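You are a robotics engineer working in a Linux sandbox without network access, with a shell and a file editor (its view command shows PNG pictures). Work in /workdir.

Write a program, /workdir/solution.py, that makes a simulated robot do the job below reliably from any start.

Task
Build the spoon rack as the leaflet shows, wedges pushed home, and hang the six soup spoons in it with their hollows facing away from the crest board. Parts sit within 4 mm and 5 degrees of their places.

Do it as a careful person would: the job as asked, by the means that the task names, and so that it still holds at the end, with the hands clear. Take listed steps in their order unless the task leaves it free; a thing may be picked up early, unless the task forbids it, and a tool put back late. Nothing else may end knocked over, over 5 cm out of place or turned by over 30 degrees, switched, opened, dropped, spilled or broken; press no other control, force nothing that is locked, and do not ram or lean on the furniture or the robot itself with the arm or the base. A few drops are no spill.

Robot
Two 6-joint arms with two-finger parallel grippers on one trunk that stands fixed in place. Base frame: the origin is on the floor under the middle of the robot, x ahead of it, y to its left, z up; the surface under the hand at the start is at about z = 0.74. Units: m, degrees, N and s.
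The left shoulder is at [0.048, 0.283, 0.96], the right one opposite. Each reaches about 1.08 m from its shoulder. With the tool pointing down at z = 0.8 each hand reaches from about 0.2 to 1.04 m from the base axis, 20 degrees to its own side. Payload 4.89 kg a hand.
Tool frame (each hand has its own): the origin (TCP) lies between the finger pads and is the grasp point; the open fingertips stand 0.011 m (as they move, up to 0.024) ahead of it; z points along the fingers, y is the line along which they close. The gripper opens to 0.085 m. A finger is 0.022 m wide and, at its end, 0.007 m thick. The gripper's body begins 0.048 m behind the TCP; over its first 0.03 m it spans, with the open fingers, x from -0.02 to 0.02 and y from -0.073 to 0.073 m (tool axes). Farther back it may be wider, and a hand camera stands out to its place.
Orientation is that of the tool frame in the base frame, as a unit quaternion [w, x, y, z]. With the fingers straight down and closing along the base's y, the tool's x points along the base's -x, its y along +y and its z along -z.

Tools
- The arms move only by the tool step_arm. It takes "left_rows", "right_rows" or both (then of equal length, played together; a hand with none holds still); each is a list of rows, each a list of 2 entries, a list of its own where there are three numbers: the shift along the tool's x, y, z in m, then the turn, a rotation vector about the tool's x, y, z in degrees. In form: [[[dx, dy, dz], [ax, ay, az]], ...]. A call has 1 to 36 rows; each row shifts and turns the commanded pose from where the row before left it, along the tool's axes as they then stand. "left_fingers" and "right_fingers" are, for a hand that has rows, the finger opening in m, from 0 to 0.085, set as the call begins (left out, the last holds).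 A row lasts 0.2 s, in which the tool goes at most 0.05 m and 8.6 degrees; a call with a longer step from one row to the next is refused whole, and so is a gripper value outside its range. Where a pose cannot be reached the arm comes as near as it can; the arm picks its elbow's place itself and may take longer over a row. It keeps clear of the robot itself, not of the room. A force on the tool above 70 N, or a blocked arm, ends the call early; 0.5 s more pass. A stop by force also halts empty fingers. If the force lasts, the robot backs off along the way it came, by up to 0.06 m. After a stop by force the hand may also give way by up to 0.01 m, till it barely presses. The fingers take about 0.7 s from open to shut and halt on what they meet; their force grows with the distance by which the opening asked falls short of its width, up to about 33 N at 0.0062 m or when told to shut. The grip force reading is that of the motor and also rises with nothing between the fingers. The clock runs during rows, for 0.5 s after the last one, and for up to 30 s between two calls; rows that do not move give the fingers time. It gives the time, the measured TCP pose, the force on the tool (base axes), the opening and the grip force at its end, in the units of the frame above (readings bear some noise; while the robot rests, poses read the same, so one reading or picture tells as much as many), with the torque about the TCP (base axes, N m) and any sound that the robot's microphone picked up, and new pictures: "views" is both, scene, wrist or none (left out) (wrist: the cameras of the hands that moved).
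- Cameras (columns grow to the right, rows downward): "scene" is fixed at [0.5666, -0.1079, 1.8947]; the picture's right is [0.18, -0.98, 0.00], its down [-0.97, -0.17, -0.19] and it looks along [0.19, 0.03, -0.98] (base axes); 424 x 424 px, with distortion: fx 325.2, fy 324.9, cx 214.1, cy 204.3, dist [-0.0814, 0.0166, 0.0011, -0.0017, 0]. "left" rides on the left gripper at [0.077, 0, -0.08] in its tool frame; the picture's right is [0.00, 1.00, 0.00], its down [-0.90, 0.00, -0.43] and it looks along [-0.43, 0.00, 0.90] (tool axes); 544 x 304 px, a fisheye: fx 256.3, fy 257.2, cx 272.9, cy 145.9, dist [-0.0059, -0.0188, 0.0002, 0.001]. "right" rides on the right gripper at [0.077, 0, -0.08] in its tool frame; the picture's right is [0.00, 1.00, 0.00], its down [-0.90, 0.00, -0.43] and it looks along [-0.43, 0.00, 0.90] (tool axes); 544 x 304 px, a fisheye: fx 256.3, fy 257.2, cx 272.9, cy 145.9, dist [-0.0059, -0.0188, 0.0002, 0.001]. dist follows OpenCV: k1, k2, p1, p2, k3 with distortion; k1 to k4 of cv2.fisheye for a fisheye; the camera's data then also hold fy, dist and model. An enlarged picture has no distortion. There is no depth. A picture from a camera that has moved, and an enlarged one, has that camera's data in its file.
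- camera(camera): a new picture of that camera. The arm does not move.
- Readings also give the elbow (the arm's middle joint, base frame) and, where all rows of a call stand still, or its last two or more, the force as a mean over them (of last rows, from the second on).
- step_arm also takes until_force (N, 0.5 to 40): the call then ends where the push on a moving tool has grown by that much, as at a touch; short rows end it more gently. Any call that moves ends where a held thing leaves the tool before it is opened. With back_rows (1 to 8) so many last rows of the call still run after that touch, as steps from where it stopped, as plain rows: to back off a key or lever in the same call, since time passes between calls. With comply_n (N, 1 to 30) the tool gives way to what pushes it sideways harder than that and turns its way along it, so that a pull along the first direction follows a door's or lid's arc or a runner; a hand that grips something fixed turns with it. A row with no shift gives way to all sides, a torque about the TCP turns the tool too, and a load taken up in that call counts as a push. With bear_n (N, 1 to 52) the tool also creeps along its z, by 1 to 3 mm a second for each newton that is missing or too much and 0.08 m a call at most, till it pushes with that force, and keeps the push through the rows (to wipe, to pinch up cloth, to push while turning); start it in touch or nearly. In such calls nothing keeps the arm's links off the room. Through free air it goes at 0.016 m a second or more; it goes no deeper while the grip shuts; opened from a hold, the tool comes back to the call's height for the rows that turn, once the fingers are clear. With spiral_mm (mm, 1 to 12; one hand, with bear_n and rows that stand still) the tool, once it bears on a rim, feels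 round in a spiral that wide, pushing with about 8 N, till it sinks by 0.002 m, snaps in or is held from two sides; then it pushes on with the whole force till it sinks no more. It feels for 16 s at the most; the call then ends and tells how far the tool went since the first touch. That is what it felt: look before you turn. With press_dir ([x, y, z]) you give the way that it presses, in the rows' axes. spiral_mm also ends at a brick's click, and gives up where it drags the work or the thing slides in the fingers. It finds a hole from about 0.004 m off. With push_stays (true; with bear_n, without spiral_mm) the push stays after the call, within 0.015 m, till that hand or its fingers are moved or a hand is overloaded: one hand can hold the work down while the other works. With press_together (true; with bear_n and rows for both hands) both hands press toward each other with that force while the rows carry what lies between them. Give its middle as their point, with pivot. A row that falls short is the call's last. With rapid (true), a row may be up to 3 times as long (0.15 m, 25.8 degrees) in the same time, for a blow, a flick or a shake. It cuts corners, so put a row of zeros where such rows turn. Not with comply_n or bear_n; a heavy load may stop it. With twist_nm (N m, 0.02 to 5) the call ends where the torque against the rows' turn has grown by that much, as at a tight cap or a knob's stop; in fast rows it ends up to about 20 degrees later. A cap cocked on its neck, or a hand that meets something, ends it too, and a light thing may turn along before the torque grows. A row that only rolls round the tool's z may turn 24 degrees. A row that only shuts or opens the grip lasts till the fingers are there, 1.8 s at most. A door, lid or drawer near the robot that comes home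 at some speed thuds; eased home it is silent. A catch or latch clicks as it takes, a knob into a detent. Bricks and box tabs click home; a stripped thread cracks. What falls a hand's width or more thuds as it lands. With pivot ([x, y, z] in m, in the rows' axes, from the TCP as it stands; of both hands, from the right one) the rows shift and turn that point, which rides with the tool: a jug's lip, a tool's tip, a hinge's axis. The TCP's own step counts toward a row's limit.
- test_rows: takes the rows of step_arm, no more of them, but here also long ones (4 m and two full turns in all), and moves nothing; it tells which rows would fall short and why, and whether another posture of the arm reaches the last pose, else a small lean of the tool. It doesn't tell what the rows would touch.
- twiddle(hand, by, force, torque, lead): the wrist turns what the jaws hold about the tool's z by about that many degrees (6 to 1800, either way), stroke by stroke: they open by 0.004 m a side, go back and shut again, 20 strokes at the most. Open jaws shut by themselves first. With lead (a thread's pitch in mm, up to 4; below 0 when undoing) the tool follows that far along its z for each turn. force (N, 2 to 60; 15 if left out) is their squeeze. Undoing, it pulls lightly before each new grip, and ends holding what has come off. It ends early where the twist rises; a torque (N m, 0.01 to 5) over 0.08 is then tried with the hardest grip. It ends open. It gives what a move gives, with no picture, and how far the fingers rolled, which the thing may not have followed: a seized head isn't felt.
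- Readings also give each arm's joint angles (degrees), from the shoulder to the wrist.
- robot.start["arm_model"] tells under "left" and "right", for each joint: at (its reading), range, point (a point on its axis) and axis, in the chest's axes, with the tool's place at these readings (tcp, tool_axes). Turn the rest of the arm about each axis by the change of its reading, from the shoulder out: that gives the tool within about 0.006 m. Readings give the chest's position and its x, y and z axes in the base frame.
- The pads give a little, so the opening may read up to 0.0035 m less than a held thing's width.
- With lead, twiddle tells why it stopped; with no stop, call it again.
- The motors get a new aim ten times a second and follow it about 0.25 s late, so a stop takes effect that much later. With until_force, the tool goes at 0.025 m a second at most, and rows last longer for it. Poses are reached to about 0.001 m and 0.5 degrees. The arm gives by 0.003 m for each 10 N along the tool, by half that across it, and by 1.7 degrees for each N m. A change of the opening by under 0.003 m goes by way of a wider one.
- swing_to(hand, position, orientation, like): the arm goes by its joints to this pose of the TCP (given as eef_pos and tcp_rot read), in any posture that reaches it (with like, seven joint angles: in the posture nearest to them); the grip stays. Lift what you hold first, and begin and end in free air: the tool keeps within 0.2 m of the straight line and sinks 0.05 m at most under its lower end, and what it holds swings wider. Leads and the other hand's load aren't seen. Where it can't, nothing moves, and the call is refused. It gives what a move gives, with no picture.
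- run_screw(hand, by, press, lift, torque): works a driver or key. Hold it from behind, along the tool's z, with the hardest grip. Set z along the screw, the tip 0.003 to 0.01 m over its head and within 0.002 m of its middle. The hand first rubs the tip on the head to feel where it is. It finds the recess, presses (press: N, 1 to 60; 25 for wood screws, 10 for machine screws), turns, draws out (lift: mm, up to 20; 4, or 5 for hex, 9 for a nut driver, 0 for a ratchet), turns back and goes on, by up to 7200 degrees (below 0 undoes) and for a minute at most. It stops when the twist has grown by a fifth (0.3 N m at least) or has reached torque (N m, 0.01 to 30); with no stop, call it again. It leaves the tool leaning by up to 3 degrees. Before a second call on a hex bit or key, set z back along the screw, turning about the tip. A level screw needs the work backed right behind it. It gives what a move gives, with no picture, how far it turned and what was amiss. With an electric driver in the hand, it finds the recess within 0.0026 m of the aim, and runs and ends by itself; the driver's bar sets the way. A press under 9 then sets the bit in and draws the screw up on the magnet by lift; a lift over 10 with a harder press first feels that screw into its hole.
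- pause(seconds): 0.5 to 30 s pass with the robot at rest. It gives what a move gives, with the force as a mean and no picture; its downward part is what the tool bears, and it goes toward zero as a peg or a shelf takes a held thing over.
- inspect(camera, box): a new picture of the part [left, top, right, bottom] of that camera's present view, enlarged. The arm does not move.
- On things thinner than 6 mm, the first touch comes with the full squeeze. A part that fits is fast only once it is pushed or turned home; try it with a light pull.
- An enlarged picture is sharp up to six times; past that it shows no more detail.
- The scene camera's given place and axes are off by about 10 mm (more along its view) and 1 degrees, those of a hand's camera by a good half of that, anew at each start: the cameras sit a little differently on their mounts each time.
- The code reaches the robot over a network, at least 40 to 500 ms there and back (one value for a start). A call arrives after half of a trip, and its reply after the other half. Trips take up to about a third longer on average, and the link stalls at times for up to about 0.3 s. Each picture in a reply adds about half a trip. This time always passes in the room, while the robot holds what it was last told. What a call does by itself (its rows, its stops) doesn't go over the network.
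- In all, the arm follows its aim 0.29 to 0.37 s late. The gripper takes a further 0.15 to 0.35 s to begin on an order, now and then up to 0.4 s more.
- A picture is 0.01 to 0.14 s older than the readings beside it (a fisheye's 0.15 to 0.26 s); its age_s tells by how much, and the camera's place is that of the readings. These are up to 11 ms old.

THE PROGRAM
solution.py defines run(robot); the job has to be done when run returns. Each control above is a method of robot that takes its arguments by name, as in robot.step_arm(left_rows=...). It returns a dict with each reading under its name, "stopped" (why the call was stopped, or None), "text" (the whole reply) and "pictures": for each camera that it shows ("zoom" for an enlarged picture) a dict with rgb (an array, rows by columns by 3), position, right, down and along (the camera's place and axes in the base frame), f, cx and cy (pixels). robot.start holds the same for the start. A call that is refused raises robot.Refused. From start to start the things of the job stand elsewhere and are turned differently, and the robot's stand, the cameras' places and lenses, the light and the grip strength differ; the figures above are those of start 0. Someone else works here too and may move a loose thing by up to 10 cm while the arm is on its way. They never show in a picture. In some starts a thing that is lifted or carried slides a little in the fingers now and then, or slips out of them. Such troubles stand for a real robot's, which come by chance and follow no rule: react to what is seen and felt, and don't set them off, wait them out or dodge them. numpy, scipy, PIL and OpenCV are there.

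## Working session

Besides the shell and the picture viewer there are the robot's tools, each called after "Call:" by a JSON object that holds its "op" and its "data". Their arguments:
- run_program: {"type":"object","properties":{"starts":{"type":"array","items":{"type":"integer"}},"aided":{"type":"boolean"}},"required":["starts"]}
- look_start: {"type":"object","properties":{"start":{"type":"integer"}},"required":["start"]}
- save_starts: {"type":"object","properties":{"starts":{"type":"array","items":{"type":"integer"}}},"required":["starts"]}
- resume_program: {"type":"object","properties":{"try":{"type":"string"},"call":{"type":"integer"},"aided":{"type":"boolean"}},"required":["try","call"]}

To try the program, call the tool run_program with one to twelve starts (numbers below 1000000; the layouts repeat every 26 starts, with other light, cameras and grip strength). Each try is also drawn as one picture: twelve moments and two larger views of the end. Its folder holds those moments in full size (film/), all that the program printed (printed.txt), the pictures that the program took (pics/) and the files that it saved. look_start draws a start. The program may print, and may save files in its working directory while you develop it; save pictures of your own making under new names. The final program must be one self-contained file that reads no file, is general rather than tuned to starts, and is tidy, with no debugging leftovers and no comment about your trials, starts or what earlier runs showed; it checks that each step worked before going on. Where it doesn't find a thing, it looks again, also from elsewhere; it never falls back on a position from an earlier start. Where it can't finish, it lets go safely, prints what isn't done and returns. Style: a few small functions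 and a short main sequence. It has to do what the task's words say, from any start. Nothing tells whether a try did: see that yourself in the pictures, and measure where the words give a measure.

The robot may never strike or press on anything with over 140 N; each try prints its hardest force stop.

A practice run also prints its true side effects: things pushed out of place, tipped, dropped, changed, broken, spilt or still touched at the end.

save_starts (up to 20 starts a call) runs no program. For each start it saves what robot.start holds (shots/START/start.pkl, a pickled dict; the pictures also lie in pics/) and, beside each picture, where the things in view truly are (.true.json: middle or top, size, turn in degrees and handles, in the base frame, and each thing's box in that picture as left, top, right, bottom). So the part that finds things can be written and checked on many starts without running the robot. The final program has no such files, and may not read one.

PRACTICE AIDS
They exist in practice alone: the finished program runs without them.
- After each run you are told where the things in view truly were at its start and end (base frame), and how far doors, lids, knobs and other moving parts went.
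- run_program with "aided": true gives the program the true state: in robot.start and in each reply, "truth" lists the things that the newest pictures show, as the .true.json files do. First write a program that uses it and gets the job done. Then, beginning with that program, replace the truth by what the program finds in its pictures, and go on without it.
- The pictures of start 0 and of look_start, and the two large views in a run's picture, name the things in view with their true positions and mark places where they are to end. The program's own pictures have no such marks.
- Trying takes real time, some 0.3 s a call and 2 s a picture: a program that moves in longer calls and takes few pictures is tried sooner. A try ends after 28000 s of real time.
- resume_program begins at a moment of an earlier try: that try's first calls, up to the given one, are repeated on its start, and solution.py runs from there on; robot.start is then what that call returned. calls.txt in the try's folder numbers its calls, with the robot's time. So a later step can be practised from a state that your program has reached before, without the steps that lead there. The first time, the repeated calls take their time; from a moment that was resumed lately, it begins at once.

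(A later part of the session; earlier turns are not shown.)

View /workdir/tmp/a.png

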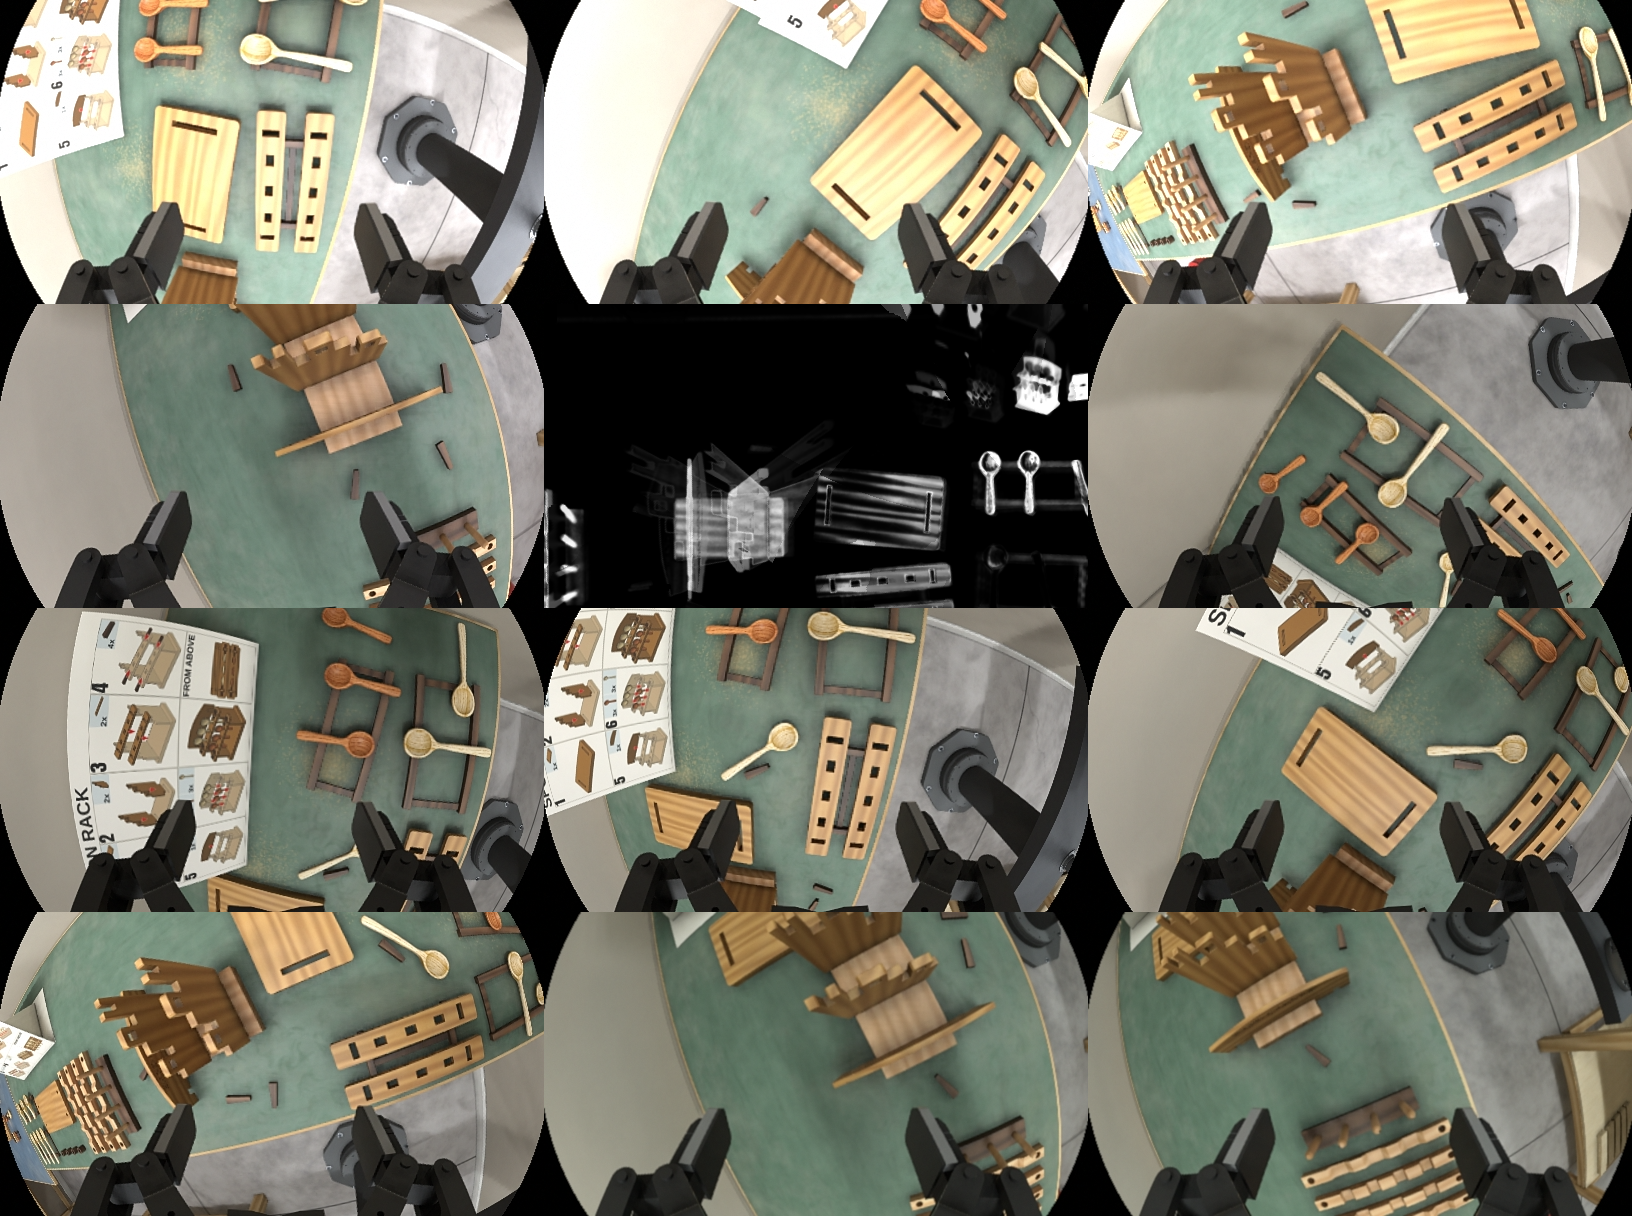

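```bash
cd /workdir; wc src/*.py dev/*
```

```text
   107    407   3165 src/10_geometry.py
   158   1253   9258 src/20_shapes.py
   250   1721  14222 src/30_vision.py
    79    790   4808 src/40_arms.py
   217   1359  11539 src/50_hands.py
    31    255   1988 src/55_views.py
   286   2299  16662 src/60_plans.py
   176   1134   8890 src/70_survey.py
   317   1835  14758 src/80_tasks.py
    12     30    377 src/90_main.py
    37    140   2276 dev/base0.py
     8     32    320 dev/build.sh
    99    811   6909 dev/debug.py
    27    182   1528 dev/e1.py
    31    206   1688 dev/e2.py
    75    574   4689 dev/e3.py
    28    285   1998 dev/e4.py
   103    584   4924 dev/exp.py
    20    173   1435 dev/fake.py
   102    426   6300 dev/load.py
    33    225   1959 dev/s1.py
     5     12    194 dev/sub.py
    26    162   1786 dev/sum.py
     7     24    321 dev/truth.py
    58    146   3315 dev/vis0.py
  2292  15065 125309 total
```

```bash
cd /workdir; cat src/10_geometry.py src/20_shapes.py src/30_vision.py
```

```text
"""Builds the spoon rack and hangs the six spoons in it.

Lengths are in mm and angles in degrees; a pose is a 4 x 4 matrix. The rack's frame lies in the middle of
the foot's top, with x along the foot, y towards the crest board and z up.
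"""
import functools
import itertools

import cv2
import numpy as np
from numpy.linalg import inv, norm
from scipy import ndimage, optimize, spatial
from scipy.sparse import csgraph
from scipy.spatial.transform import Rotation

X, Y, Z = np.eye(3)
BENCH = 740


class Trouble(Exception):
    """A step did not work."""


# ---------------------------------------------------------------- poses

def pose(x=0, y=0, z=0, rx=0, ry=0, rz=0):
    """The pose with this origin and rotation vector."""
    result = np.eye(4)
    result[:3, :3] = Rotation.from_rotvec([rx, ry, rz], degrees=True).as_matrix()
    result[:3, 3] = x, y, z
    return result


def frame(origin, y, z):
    """The pose with this origin and z axis whose y axis is nearest to y."""
    z = unit(z)
    x = unit(np.cross(y, z))
    result = np.eye(4)
    result[:3] = np.column_stack([x, np.cross(z, x), z, origin])
    return result


def numbers(transform):
    """The six numbers that pose() makes this transform from."""
    return np.r_[transform[:3, 3], Rotation.from_matrix(transform[:3, :3]).as_rotvec(degrees=True)]


def unit(vector):
    return vector / np.maximum(norm(vector, axis=-1, keepdims=True), 1e-9)


def heading(angle):
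    return np.array([np.cos(np.radians(angle)), np.sin(np.radians(angle)), 0])


def carry(transform, points):
    return np.asarray(points) @ transform[:3, :3].T + transform[:3, 3]


def shifted(transform, shift):
    result = transform.copy()
    result[..., :3, 3] += shift
    return result


def apart(first, second):
    """Distance and angle between two poses."""
    step = numbers(inv(first) @ second)
    return norm(step[:3]), norm(step[3:])


def remoteness(first, second, weight=1):
    """How far poses lie apart, with a degree counted as 2 mm and their distance by this weight."""
    return norm((first - second)[..., :3, :] * (81, 81, 81, weight), axis=(-2, -1))


def between(first, second, step, turn=7.5):
    """Poses along the straight way from first to second, the first left out."""
    whole = numbers(inv(first) @ second)
    count = int(max(norm(whole[:3]) / step, norm(whole[3:]) / turn) + 1 - 1e-6) or 1
    return [first @ pose(*whole * (i + 1) / count) for i in range(count)]


def levelled(transform):
    """The pose rolled about its x axis till its y axis is level."""
    across = np.cross(Z, transform[:3, 0])
    return frame(transform[:3, 3], across, np.cross(transform[:3, 0], across))


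def roll(transform):
    """The angle by which the pose is rolled about its x axis."""
    return numbers(inv(levelled(transform)) @ transform)[3]


def flat(transform, height):
    """The pose laid level at this height over the bench."""
    return pose(*transform[:2, 3], BENCH + height, rz=yaw(transform))


def tilt(transform):
    return np.degrees(np.arccos(np.clip(transform[2, 2], -1, 1)))


def yaw(transform):
    return np.degrees(np.arctan2(transform[1, 0], transform[0, 0]))


# ---------------------------------------------------------------- the parts

class Field:
    """Signed distance to a region of a plane that is given as a raster."""

    def __init__(self, inside, corner, cell):
        self.corner, self.cell = np.asarray(corner, float), cell
        outer, inner = (cv2.distanceTransform(m.astype(np.uint8), cv2.DIST_L2, 0) for m in (~inside, inside))
        self.values = np.float16(np.minimum(np.where(inside, 0.5 - inner, outer - 0.5) * cell, 2000))

    def __call__(self, points):
        x, y = ((points[..., axis] - self.corner[axis]) / self.cell for axis in (0, 1))
        row, column = (np.clip(index, 0, size - 1) for index, size in zip((y, x), self.values.shape))
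        return self.values[np.int32(row + 0.5), np.int32(column + 0.5)] + np.hypot(x - column, y - row) * self.cell


def extruded(flat, across):
    """Distance to a solid, from the distances to its outline and to its faces."""
    return np.hypot(np.maximum(flat, 0), np.maximum(across, 0)) + np.minimum(np.maximum(flat, across), 0)


BOWL_SECTION = np.array([(1, 6), (0, 5), (4, -1), (10.5, -6)])
HANDLE_SECTION = np.array([(2, 3), (0, 0.8), (0.4, -4), (2.2, -6)])


class Shape:
    """A board cut to outlines (counterclockwise) with holes; plane places the outlines in the part's frame.

    A spoon has a bowl of some radius, and a rounded section.
    """

    def __init__(self, name, material, outlines, thick, holes=(), plane=pose(), bowl=0, two_ended=False):
        self.name, self.material, self.thick, self.plane, self.bowl = name, material, thick, plane, bowl
        self.turns = [pose(), pose(rz=180)] if two_ended else [pose()]
        outlines = np.array(outlines, float)
        loops = [*outlines] + [np.array(hole, float)[::-1] for hole in holes]
        self.low, self.high = np.r_[outlines.min((0, 1)), -thick / 2], np.r_[outlines.max((0, 1)), thick / 2]
        self.centre, self.radius = carry(plane, (self.low + self.high) / 2), norm(self.high - self.low) / 2
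        corner = self.low[:2] - 40
        inside = np.zeros(np.rint((self.high[:2] + 40 - corner) * 4).astype(int)[::-1], np.uint8)
        cv2.fillPoly(inside, [np.rint((loop - corner) * 64).astype(np.int32) for loop in loops], 1, shift=4)
        self.field = Field(inside > 0, corner, 0.25)
        edges = np.array([edge for loop in loops for edge in self.edges(loop)]) @ plane[:3, :3].T
        self.points, self.tangents, self.faces = edges[:, 0] + plane[:3, 3], edges[:, 1], edges[:, 2:]
        rim = np.array([np.r_[a + (b - a) * t, z] for loop in outlines for a, b in zip(loop, np.roll(loop, -1, 0))
                        for t in np.arange(0, 1, 8 / max(norm(b - a), 1e-6)) for z in (-thick / 2, thick / 2)])
        self.balls = np.c_[carry(plane, rim), np.zeros(len(rim))]

    def section(self, x):
        """The corners of the section at the outline, from the top down: how far in each lies, and how high."""
        if not self.bowl:
            return np.array([(0, self.thick / 2), (0, -self.thick / 2)])
        share = np.interp(x / self.bowl, (0.5, 1.6), (0, 1))
        return (1 - share) * BOWL_SECTION + share * HANDLE_SECTION

    def edges(self, loop):
        """Samples of the edges of a loop: point, tangent and the normals of the two faces that meet there."""
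        loop = np.c_[loop, np.zeros(len(loop))]
        for before, a, b in zip(np.roll(loop, 1, 0), loop, np.roll(loop, -1, 0)):
            along, last, count = unit(b - a), unit(a - before), int(norm(b - a) / 2.5 + (0.8 if self.bowl else -0.3))
            out = np.cross(along, Z)
            for point in a + np.outer(np.arange(count) + 0.5, b - a) / max(count, 1):
                corners = point + self.section(point[0]) @ [-out, Z]
                faces = [Z, *unit(np.cross(np.diff(corners, axis=0), along)), -Z]
                yield from zip(corners, itertools.repeat(along), faces, faces[1:])
            if along @ last < 0.8 and not self.bowl:
                for t in np.linspace(-0.3, 0.3, max(3, int(self.thick / 8))):
                    yield a + Z * self.thick * t, Z, np.cross(last, Z), out


class Thing:
    """A shape at a pose.

    seat is its place in the rack once it is there, and origin the pose it was last taken from. awry tells that it has
    to be laid down and gripped anew before it can go in the rack, relays how often that was done.
    """

    def __init__(self, shape, where):
        self.shape, self.pose, self.origin, self.seat, self.awry, self.relays = shape, where, where, None, False, 0

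    @property
    def centre(self):
        return carry(self.pose, self.shape.centre)

    def distance(self, points):
        local = carry(inv(self.pose @ self.shape.plane), points)
        return extruded(self.shape.field(local), abs(local[..., 2]) - self.shape.thick / 2)

    def hides(self, points, eye):
        """Which points lie behind this thing as seen from the eye."""
        sight, middle = points - eye, self.centre - eye
        hidden = (middle ** 2).sum(-1) - (sight * middle).sum(-1) ** 2 / (sight ** 2).sum(-1) < self.shape.radius ** 2
        back = inv(self.pose @ self.shape.plane)
        start, ray = carry(back, points[hidden]), 1e-9 - sight[hidden] @ back[:3, :3].T
        bounds = np.stack([self.shape.low - start, self.shape.high - start]) / ray
        enter, leave = np.maximum(bounds.min(0).max(1), 0), np.minimum(bounds.max(0).min(1), 1)
        inside = (leave - enter) * norm(ray, axis=1) > 0.5
        steps = np.linspace(enter[inside], leave[inside], 24)[..., None]
        inside[inside] = self.shape.field(start[inside] + steps * ray[inside]).min(0) < -0.4
        hidden[hidden] = inside
        return hidden


def box(width, height, x=0, y=0, corner=0):
    """Outline of a rectangle with rounded corners."""
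    arcs = [(q, a) for q in range(4) for a in ((0, 30, 60, 90) if corner else (45,))]
    return [np.sign(heading(90 * q + 45)[:2]) * (width / 2 - corner, height / 2 - corner)
            + corner * heading(90 * q + a)[:2] + (x, y) for q, a in arcs]


def mirrored(half):
    """Outline from its upper half, which runs from right to left."""
    return list(half) + [(x, -y) for x, y in half[::-1] if y]


def spoon_outline(radius, stem):
    """Outline with the bowl's middle at the origin and the handle along x."""
    return [mirrored(stem + [tuple(heading(a)[:2] * (radius + 1.5 * (a > 90), radius)) for a in range(70, 180, 10)]
                     + [(-radius - 1.5, 0)])]


def tenon(y, z):
    return [(y + 13, z), (y + 13, z + 32.5), (y + 10.5, z + 35), (y - 10.5, z + 35), (y - 13, z + 32.5), (y - 13, z)]


SPAN, LOW_Y, HIGH_Y, CREST_Y = 100, -40, 14.5, 56
FOOT = Shape("foot", "oak", [box(250, 148, corner=7)], 22, [box(10.6, 80.8, x) for x in (-SPAN, SPAN)],
             pose(z=-11), two_ended=True)
SIDE = Shape("side", "oak",
             [[(-66, 0), (-40, 0), (-40, -18.5), (-38.5, -20), (38.5, -20), (40, -18.5), (40, 0), (70, 0), (70, 190),
               (62.5, 190), (60.5, 188), (60.5, 165), (51.5, 165), (51.5, 188), (49.5, 190), (42.3, 190), (42.3, 138),
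               *tenon(HIGH_Y, 138), (-15.5, 138), (-15.5, 88), *tenon(LOW_Y, 88), (-66, 88)]],
             10, [box(12, 13.5, LOW_Y, 106.3), box(12, 13.5, HIGH_Y, 156.3)], frame((0, 0, 0), Z, X))
SHELF = Shape("shelf", "oak", [box(270, 44, corner=4)], 12,
              [box(11.5, 27.3, x) for x in (-SPAN, SPAN)] + [box(20.3, 14.1, x) for x in (-55, 0, 55)], two_ended=True)
WEDGE = Shape("wedge", "walnut", [mirrored([(24, 3.9), (-24, 7)])], 12)
CREST = Shape("crest board", "oak",
              [[(-125, 0), (-108, 0), (-105.8, 2.5), (-105.8, 15), (-94.2, 15), (-94.2, 2.5), (-92, 0), (92, 0),
                (94.2, 2.5), (94.2, 15), (105.8, 15), (105.8, 2.5), (108, 0), (125, 0)]
               + [(x, 88 - 23 * (x / 125) ** 2) for x in np.linspace(125, -125, 21)]],
              8, plane=frame((0, 0, 0), Z, -Y), two_ended=True)
LONG_SPOON = Shape("long ash spoon", "ash",
                   spoon_outline(23, [(146.5, 0), (146, 5), (143.5, 7.3), (139, 8), (115, 7.5), (75, 6), (48, 4.9),
                                      (41, 5.2), (35, 6.8), (30, 9.8), (23, 14.8), (15, 19.3)]), 12, bowl=23)
SHORT_SPOON = Shape("short cherry spoon", "cherry",
                    spoon_outline(20.5, [(102.2, 0), (101.7, 4.6), (99.5, 6.8), (95, 7.4), (75, 6.9), (50, 5.4),
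                                         (37, 4.7), (31, 5.3), (27, 7.3), (23, 10.5), (19, 14), (13, 17.5)]),
                    12, bowl=20.5)
STAND = Shape("stand", "oak", [box(220, 120)], 27, plane=pose(z=-13.5), two_ended=True)
RESTS = {Shape("spoon rest", "walnut", [box(210, gauge + 12)], 6, [box(186, gauge - 12)], two_ended=True):
         Shape("rest's rails", "walnut", [box(220, 14, 0, y) for y in (-gauge / 2, gauge / 2)], 14) for gauge in (79, 109.5)}
LEAFLET = Shape("leaflet", "paper", [[(-7, 0), (230, 0), (155, 249)]], 425, plane=frame((0, 0, 0), Z, -Y))
LEAFLET_HEM = Shape("leaflet's hem", "paper", [box(14, 425)], 1, two_ended=True)
SMALL = (WEDGE, LONG_SPOON, SHORT_SPOON)
GROUPS = {STAND: [(STAND, pose()), (SIDE, pose()), (SIDE, pose(x=80)), (CREST, pose(x=-80, z=-20, rz=90))],
          LEAFLET_HEM: [(LEAFLET, pose())], **{base: [(base, pose()), (RESTS[base], pose(z=4))] for base in RESTS}}


# ---------------------------------------------------------------- pictures

MOUNT = frame((77, 0, -80), (-0.903, 0, -0.43), (-0.43, 0, 0.903))
UNCALIBRATED = (9, 9, 6, 1, 1, 2)
# Logarithms of red/green, blue/green and brightness, less those of the bench top: the mean and the spread.
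COLOURS = {"oak": ((0.42, -0.29, 0.1), (0.09, 0.15, 0.7)), "walnut": ((0.32, -0.01, -0.4), (0.11, 0.1, 0.5)),
           "ash": ((0.27, -0.12, 0.5), (0.08, 0.12, 0.37)), "cherry": ((0.57, -0.34, 0.1), (0.09, 0.12, 0.5)),
           "paper": ((0.17, 0.11, 0.6), (0.08, 0.08, 0.3)), "bench": ((0, 0, -0.2), (0.08, 0.09, 0.9))}


def log_colours(rgb):
    logs = np.log(cv2.GaussianBlur(rgb.astype(np.float32), (0, 0), 0.6) + 4)
    return np.stack([logs[..., 0] - logs[..., 1], logs[..., 2] - logs[..., 1], logs[..., 1]], -1)


def bench_colour(colours):
    """The median colour of the green pixels and their share."""
    red, blue, light = np.moveaxis(colours, -1, 0)
    green = (light > 3.6) & (blue < 0.03) & (red + blue < -0.15) & (red < -0.08)
    return (np.median(colours[green], 0) if green.any() else np.array([-0.15, -0.11, 4.7])), green.mean()


class Lens:
    """What is known of a camera: the colour it gives the bench, and its error of place, turn and scale (%)."""

    def __init__(self, picture):
        self.bench, self.error, self.calibrated = bench_colour(log_colours(picture["rgb"]))[0], np.zeros(7), False


class View:
    """A picture and the place it was taken from; a hand camera's view knows its tool pose and fingers."""

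    def __init__(self, picture, lens, tcp=None, fingers=np.zeros((0, 4))):
        self.picture, self.lens = picture, lens
        self.nominal = frame(np.array(picture["position"]) * 1000, picture["down"], np.array(picture["along"]))
        self.tool = self.nominal @ inv(MOUNT)
        if tcp is not None:
            self.tool[:3, 3] = tcp
            self.nominal = self.tool @ MOUNT
        self.fingers = np.c_[carry(self.tool, fingers[:, :3]), fingers[:, 3]]
        colours = log_colours(picture["rgb"])
        own, share = bench_colour(colours)
        self.colours = (colours - np.r_[lens.bench[:2], (own if share > 0.03 else lens.bench)[2]]).astype(np.float32)
        self.levels = (picture["rgb"].astype(np.float32) / 255) ** 1.4 * 300
        self.usable = cv2.blur(picture["rgb"].max(-1), (5, 5)) > 6
        self.usable = cv2.erode(self.usable.astype(np.float32), np.ones((7, 7)), borderValue=0)
        for (column, row), ball in zip(self.pixels(self.fingers[:, :3]), self.fingers):
            radius = picture["f"] * (ball[3] + 1.5) / norm(ball[:3] - self.eye)
            if abs(column) + abs(row) < 5000:
                cv2.circle(self.usable, (int(column), int(row)), int(radius), 0, -1)

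    @property
    def eye(self):
        return carry(self.nominal, self.lens.error[:3])

    def pixels(self, points, error=None):
        error, picture = self.lens.error if error is None else error, self.picture
        local = carry(inv(self.nominal @ pose(*error[:6])), points)
        flat = local[..., :2] / np.maximum(local[..., 2:], 1e-3)
        radius = norm(flat, axis=-1, keepdims=True) + 1e-9
        if picture.get("model") == "fisheye":
            angle = np.arctan(radius)
            flat = flat / radius * angle * np.polyval(np.r_[picture["dist"][::-1], 1], angle ** 2)
        elif "dist" in picture:
            k1, k2, p1, p2 = picture["dist"][:4]
            skew = 2 * flat * (flat @ [p2, p1])[..., None] + radius ** 2 * [p2, p1]
            flat = flat * (1 + k1 * radius ** 2 + k2 * radius ** 4) + skew
        focal = np.array([picture["f"], picture.get("fy", picture["f"])]) * (1 + error[6] / 100)
        return np.clip(flat * focal + (picture["cx"], picture["cy"]), -1e4, 1e4)

    def likeness(self, material):
        """For each pixel, from 0 to 1, how like this material it looks."""
        mean, spread = np.float32(COLOURS[material])
        return np.minimum(1.4 * np.exp(-0.5 * (((self.colours - mean) / spread) ** 2).sum(-1)), 1)


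def sample(image, pixels):
    """The image at a two-dimensional array of pixel positions."""
    return cv2.remap(np.asarray(image, np.float32), pixels.astype(np.float32), None, cv2.INTER_LINEAR)


def lattice(low, high, cell, height):
    columns, rows = np.meshgrid(np.arange(low[0], high[0], cell), np.arange(low[1], high[1], cell))
    return np.stack([columns, rows, np.full(columns.shape, float(height))], -1)


def plan_view(views, material, points, hiding=()):
    """The likeness to a material at these points, mostly from the nearest view, and the highest in any view.

    Both are -1 where no view shows the point.
    """
    total, weight = np.zeros((2,) + points.shape[:2])
    highest = weight - 1
    for view in views:
        pixels, far = view.pixels(points), norm(points - view.eye, axis=-1)
        shown = (sample(view.usable, pixels) > 0.9) & (far < 800)
        for thing in hiding:
            shown[shown] = ~thing.hides(points[shown], view.eye)
        trust, likeness = shown * (300 / far) ** 6, sample(view.likeness(material), pixels)
        total, weight = total + trust * likeness, weight + trust
        highest = np.maximum(highest, np.where(shown, likeness, -1))
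    return np.where(weight > 0, total / np.maximum(weight, 1e-9), -1), highest


def matches(shape, image, cell):
    """Places in a plan view where the shape's outline fits, the best first: the score up to 1, x, y and angle."""
    half = int((shape.radius + 12) / cell)
    points = lattice((-half * cell,) * 2, ((half + 0.5) * cell,) * 2, cell, 0)
    middle, image = (shape.low + shape.high) / 2, np.pad(np.where(image < 0, 0.3, image), half)
    best, angles = -1.0, 0.0
    for angle in np.arange(0, 360 / len(shape.turns), 7.5 if shape.radius < 40 else 4):
        away = shape.field(carry(pose(*middle, rz=-angle), points))
        inside, border = away < 0, (away > 1.5) & (away < 11)
        score = cv2.matchTemplate(np.float32(image), np.float32(inside / inside.sum() - border / border.sum()), cv2.TM_CCORR)
        best, angles = np.maximum(score, best), np.where(score > best, angle, angles)
    peaks = np.argwhere((best == ndimage.maximum_filter(best, int(22 / cell))) & (best > 0.25))
    return sorted([(best[row, column], column * cell, row * cell, angles[row, column]) for row, column in peaks])[::-1]


class Edges:
    """The edges of some things that a view should show, and how the picture changes across each."""

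    def __init__(self, view, things, others, reach):
        self.view, self.offsets = view, np.arange(-reach, reach + 0.1, 0.5)
        points, tangents = np.concatenate([self.facing(thing) for thing in things], 1)
        shown = sample(view.usable, view.pixels(points)[None])[0] > 0.9 if len(points) else np.zeros(0, bool)
        for other in others + [thing for thing in things if not thing.shape.bowl]:
            shown[shown] = ~other.hides(points[shown], view.eye)
        self.points, self.pixels = points[shown], view.pixels(points[shown])
        along = view.pixels(self.points + tangents[shown]) - self.pixels
        self.normals = unit(along[:, ::-1] * (1, -1))
        self.weights = np.clip(norm(along, axis=1), 0.1, 1)
        self.slopes = np.zeros((0, len(self.offsets)))
        if shown.any():
            steps = np.arange(-reach - 0.5, reach + 0.6, 0.5)[:, None]
            across = self.pixels[:, None] + steps * self.normals[:, None]
            profile = sum(sample(view.levels, across + k * unit(along)[:, None]) for k in (-1.5, 0, 1.5)) / 3
            change = norm(profile[:, 2:] - profile[:, :-2], axis=2) * (sample(view.usable, across)[:, 1:-1] > 0.9)
            self.slopes = change / (12 + 0.06 * profile[:, 1:-1].mean(2))
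            for a, b in spatial.cKDTree(self.pixels).query_pairs(2.5):
                if norm(self.points[a] - self.points[b]) > 6:
                    self.weights[[a, b]] = np.minimum(self.weights[[a, b]], 0.3)

    def facing(self, thing):
        shape = thing.shape
        towards = unit(carry(inv(thing.pose), self.view.eye) - shape.points)
        first, second = np.einsum("nfk,nk->fn", shape.faces, towards)
        chosen = first * second < 0 if shape.bowl else np.maximum(first, second) > 0.03
        return carry(thing.pose, shape.points[chosen]), shape.tangents[chosen] @ thing.pose[:3, :3].T

    def nearest(self):
        """For each edge sample the offset of the picture's edge and how marked it is."""
        rows = np.arange(len(self.slopes))
        index = np.argmax((self.slopes * np.exp(-0.7 * (self.offsets / self.offsets[-1]) ** 2))[:, 1:-1], 1) + 1
        before, peak, after = (self.slopes[rows, index + k] for k in (-1, 0, 1))
        fine = np.clip(0.5 * (before - after) / np.minimum(before - 2 * peak + after, -1e-6), -1, 1)
        return self.offsets[index] + 0.5 * fine, np.clip((peak - 0.12) / 0.3, 0, 1) * (peak >= np.maximum(before, after))


class Fit:
    """Moves things as one piece, about and along the axes of a pivot, till their edges lie on those in the views.

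    Afterwards support is the share of the edges found, seen their length in samples, and motion what was done.
    """

    def __init__(self, things, views, spread, others=(), pivot=None):
        self.things, self.views, self.spread = things, views, np.array(spread, float)
        self.others = [other for other in others if other not in things]
        self.pivot = things[0].pose @ pose(*things[0].shape.centre) if pivot is None else pivot
        self.start, self.state = [thing.pose for thing in things], np.zeros(6)
        self.motion, self.support, self.seen = np.eye(4), 0, 0
        edges, rates = self.observe(2)
        if len(rates) < 12:
            return
        reach = np.clip(np.percentile(norm(rates * self.spread, axis=1), 80) * 2.5, 4, 60)
        self.search(*self.observe(np.ceil(reach)))
        for reach in (5, 3, 2.5, 2.5):
            self.refine(*self.observe(reach), reach / 4)

    def moved(self, state):
        return self.pivot @ pose(*state) @ inv(self.pivot)

    def place(self, state):
        self.state, self.motion = state, self.moved(state)
        for thing, start in zip(self.things, self.start):
            thing.pose = self.motion @ start

    def observe(self, reach):
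        """The edges in all views, and by how many pixels each moves across itself with each of the six numbers."""
        edges = [Edges(view, self.things, self.others, reach) for view in self.views]
        steps = [self.moved(self.state + 0.1 * axis) @ inv(self.motion) for axis in np.eye(6)]
        rates = [np.stack([((e.view.pixels(carry(step, e.points)) - e.pixels) * e.normals).sum(1) * 10
                           for step in steps], 1) for e in edges]
        return edges, np.concatenate(rates)

    def search(self, edges, rates):
        """Draws poses ever closer round those whose edges match best."""
        slopes, weights = (np.concatenate([getattr(e, name) for e in edges]) for name in ("slopes", "weights"))
        every = slice(None, None, len(slopes) // 500 + 1)
        slopes, weights, rates = slopes[every], weights[every], rates[every] * self.spread
        marks = slopes / (slopes + 0.6)
        marks = np.pad(marks - marks.mean(1, keepdims=True), ((0, 0), (1, 1))) * weights[:, None]
        width, random = marks.shape[1], np.random.default_rng(0)
        draws = random.normal(size=(4000, 6)) * 1.2
        for blur in np.geomspace(max(width / 24, 2), 1.5, 6):
            blurred = ndimage.gaussian_filter1d(marks, blur, axis=1) * blur ** 0.5
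            index = np.clip(np.rint(2 * draws @ rates.T + width // 2), 0, width - 1).astype(int)
            score = blurred[np.arange(len(marks)), index].sum(1) / weights.sum() - 0.004 * (draws ** 2).sum(1)
            best = draws[np.argsort(-score)[:40]]
            pairs = best[random.integers(40, size=(3, 1500))]
            draws = np.r_[best, pairs[0] + 0.5 * (pairs[1] - pairs[2]) * random.random((1500, 1))]
        self.place(best[0] * self.spread)

    def refine(self, edges, rates, scale):
        offsets, marked = np.concatenate([e.nearest() for e in edges], 1)
        weights, step = np.concatenate([e.weights for e in edges]), np.zeros(6)
        rates, state = rates * self.spread, self.state / np.maximum(self.spread, 1e-9)
        for _ in range(5):
            trust = weights * marked / (1 + ((offsets - rates @ step) / scale) ** 2)
            step = np.linalg.solve(rates.T * trust @ rates + np.eye(6), rates.T @ (trust * offsets) - state)
        self.place(self.state + step * self.spread)
        self.seen = weights.sum()
        self.support = (weights * marked * (abs(offsets - rates @ step) < 1.3)).sum() / max(self.seen, 8)


def calibrate(views, foot):
    """Finds the errors of the hand cameras, and the foot's pose, from views of the foot from many sides."""
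    sightings, foot.pose = [], flat(foot.pose, FOOT.thick)
    for view in views:
        alone = Thing(FOOT, foot.pose)
        if Fit([alone], [view], UNCALIBRATED).support > 0.45:
            edges = Edges(view, [alone], [], 2.5)
            offsets, marked = edges.nearest()
            good = marked * edges.weights > 0.4
            found = edges.pixels + offsets[:, None] * edges.normals
            sightings.append((view, carry(inv(alone.pose), edges.points[good]), found[good], edges.normals[good]))
    lenses = list(dict.fromkeys(view.lens for view in views))

    def misses(state):
        where, errors = foot.pose @ pose(*state[:2], rz=state[2]), state[3:].reshape(-1, 7)
        pixels = [((view.pixels(carry(where, points), errors[lenses.index(view.lens)]) - found) * normals).sum(1)
                  for view, points, found, normals in sightings]
        return np.concatenate(pixels + [(errors / (5, 5, 5, 0.6, 0.6, 0.6, 0.15)).ravel()])

    start = np.concatenate([np.zeros(3)] + [lens.error for lens in lenses])
    result = optimize.least_squares(misses, start, loss="soft_l1", f_scale=0.5)
    foot.pose = foot.pose @ pose(*result.x[:2], rz=result.x[2])
    for lens, error in zip(lenses, result.x[3:].reshape(-1, 7)):
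        lens.error, lens.calibrated = error, sum(view.lens is lens for view, *_ in sightings) >= 4
    return np.median(abs(result.fun))
```

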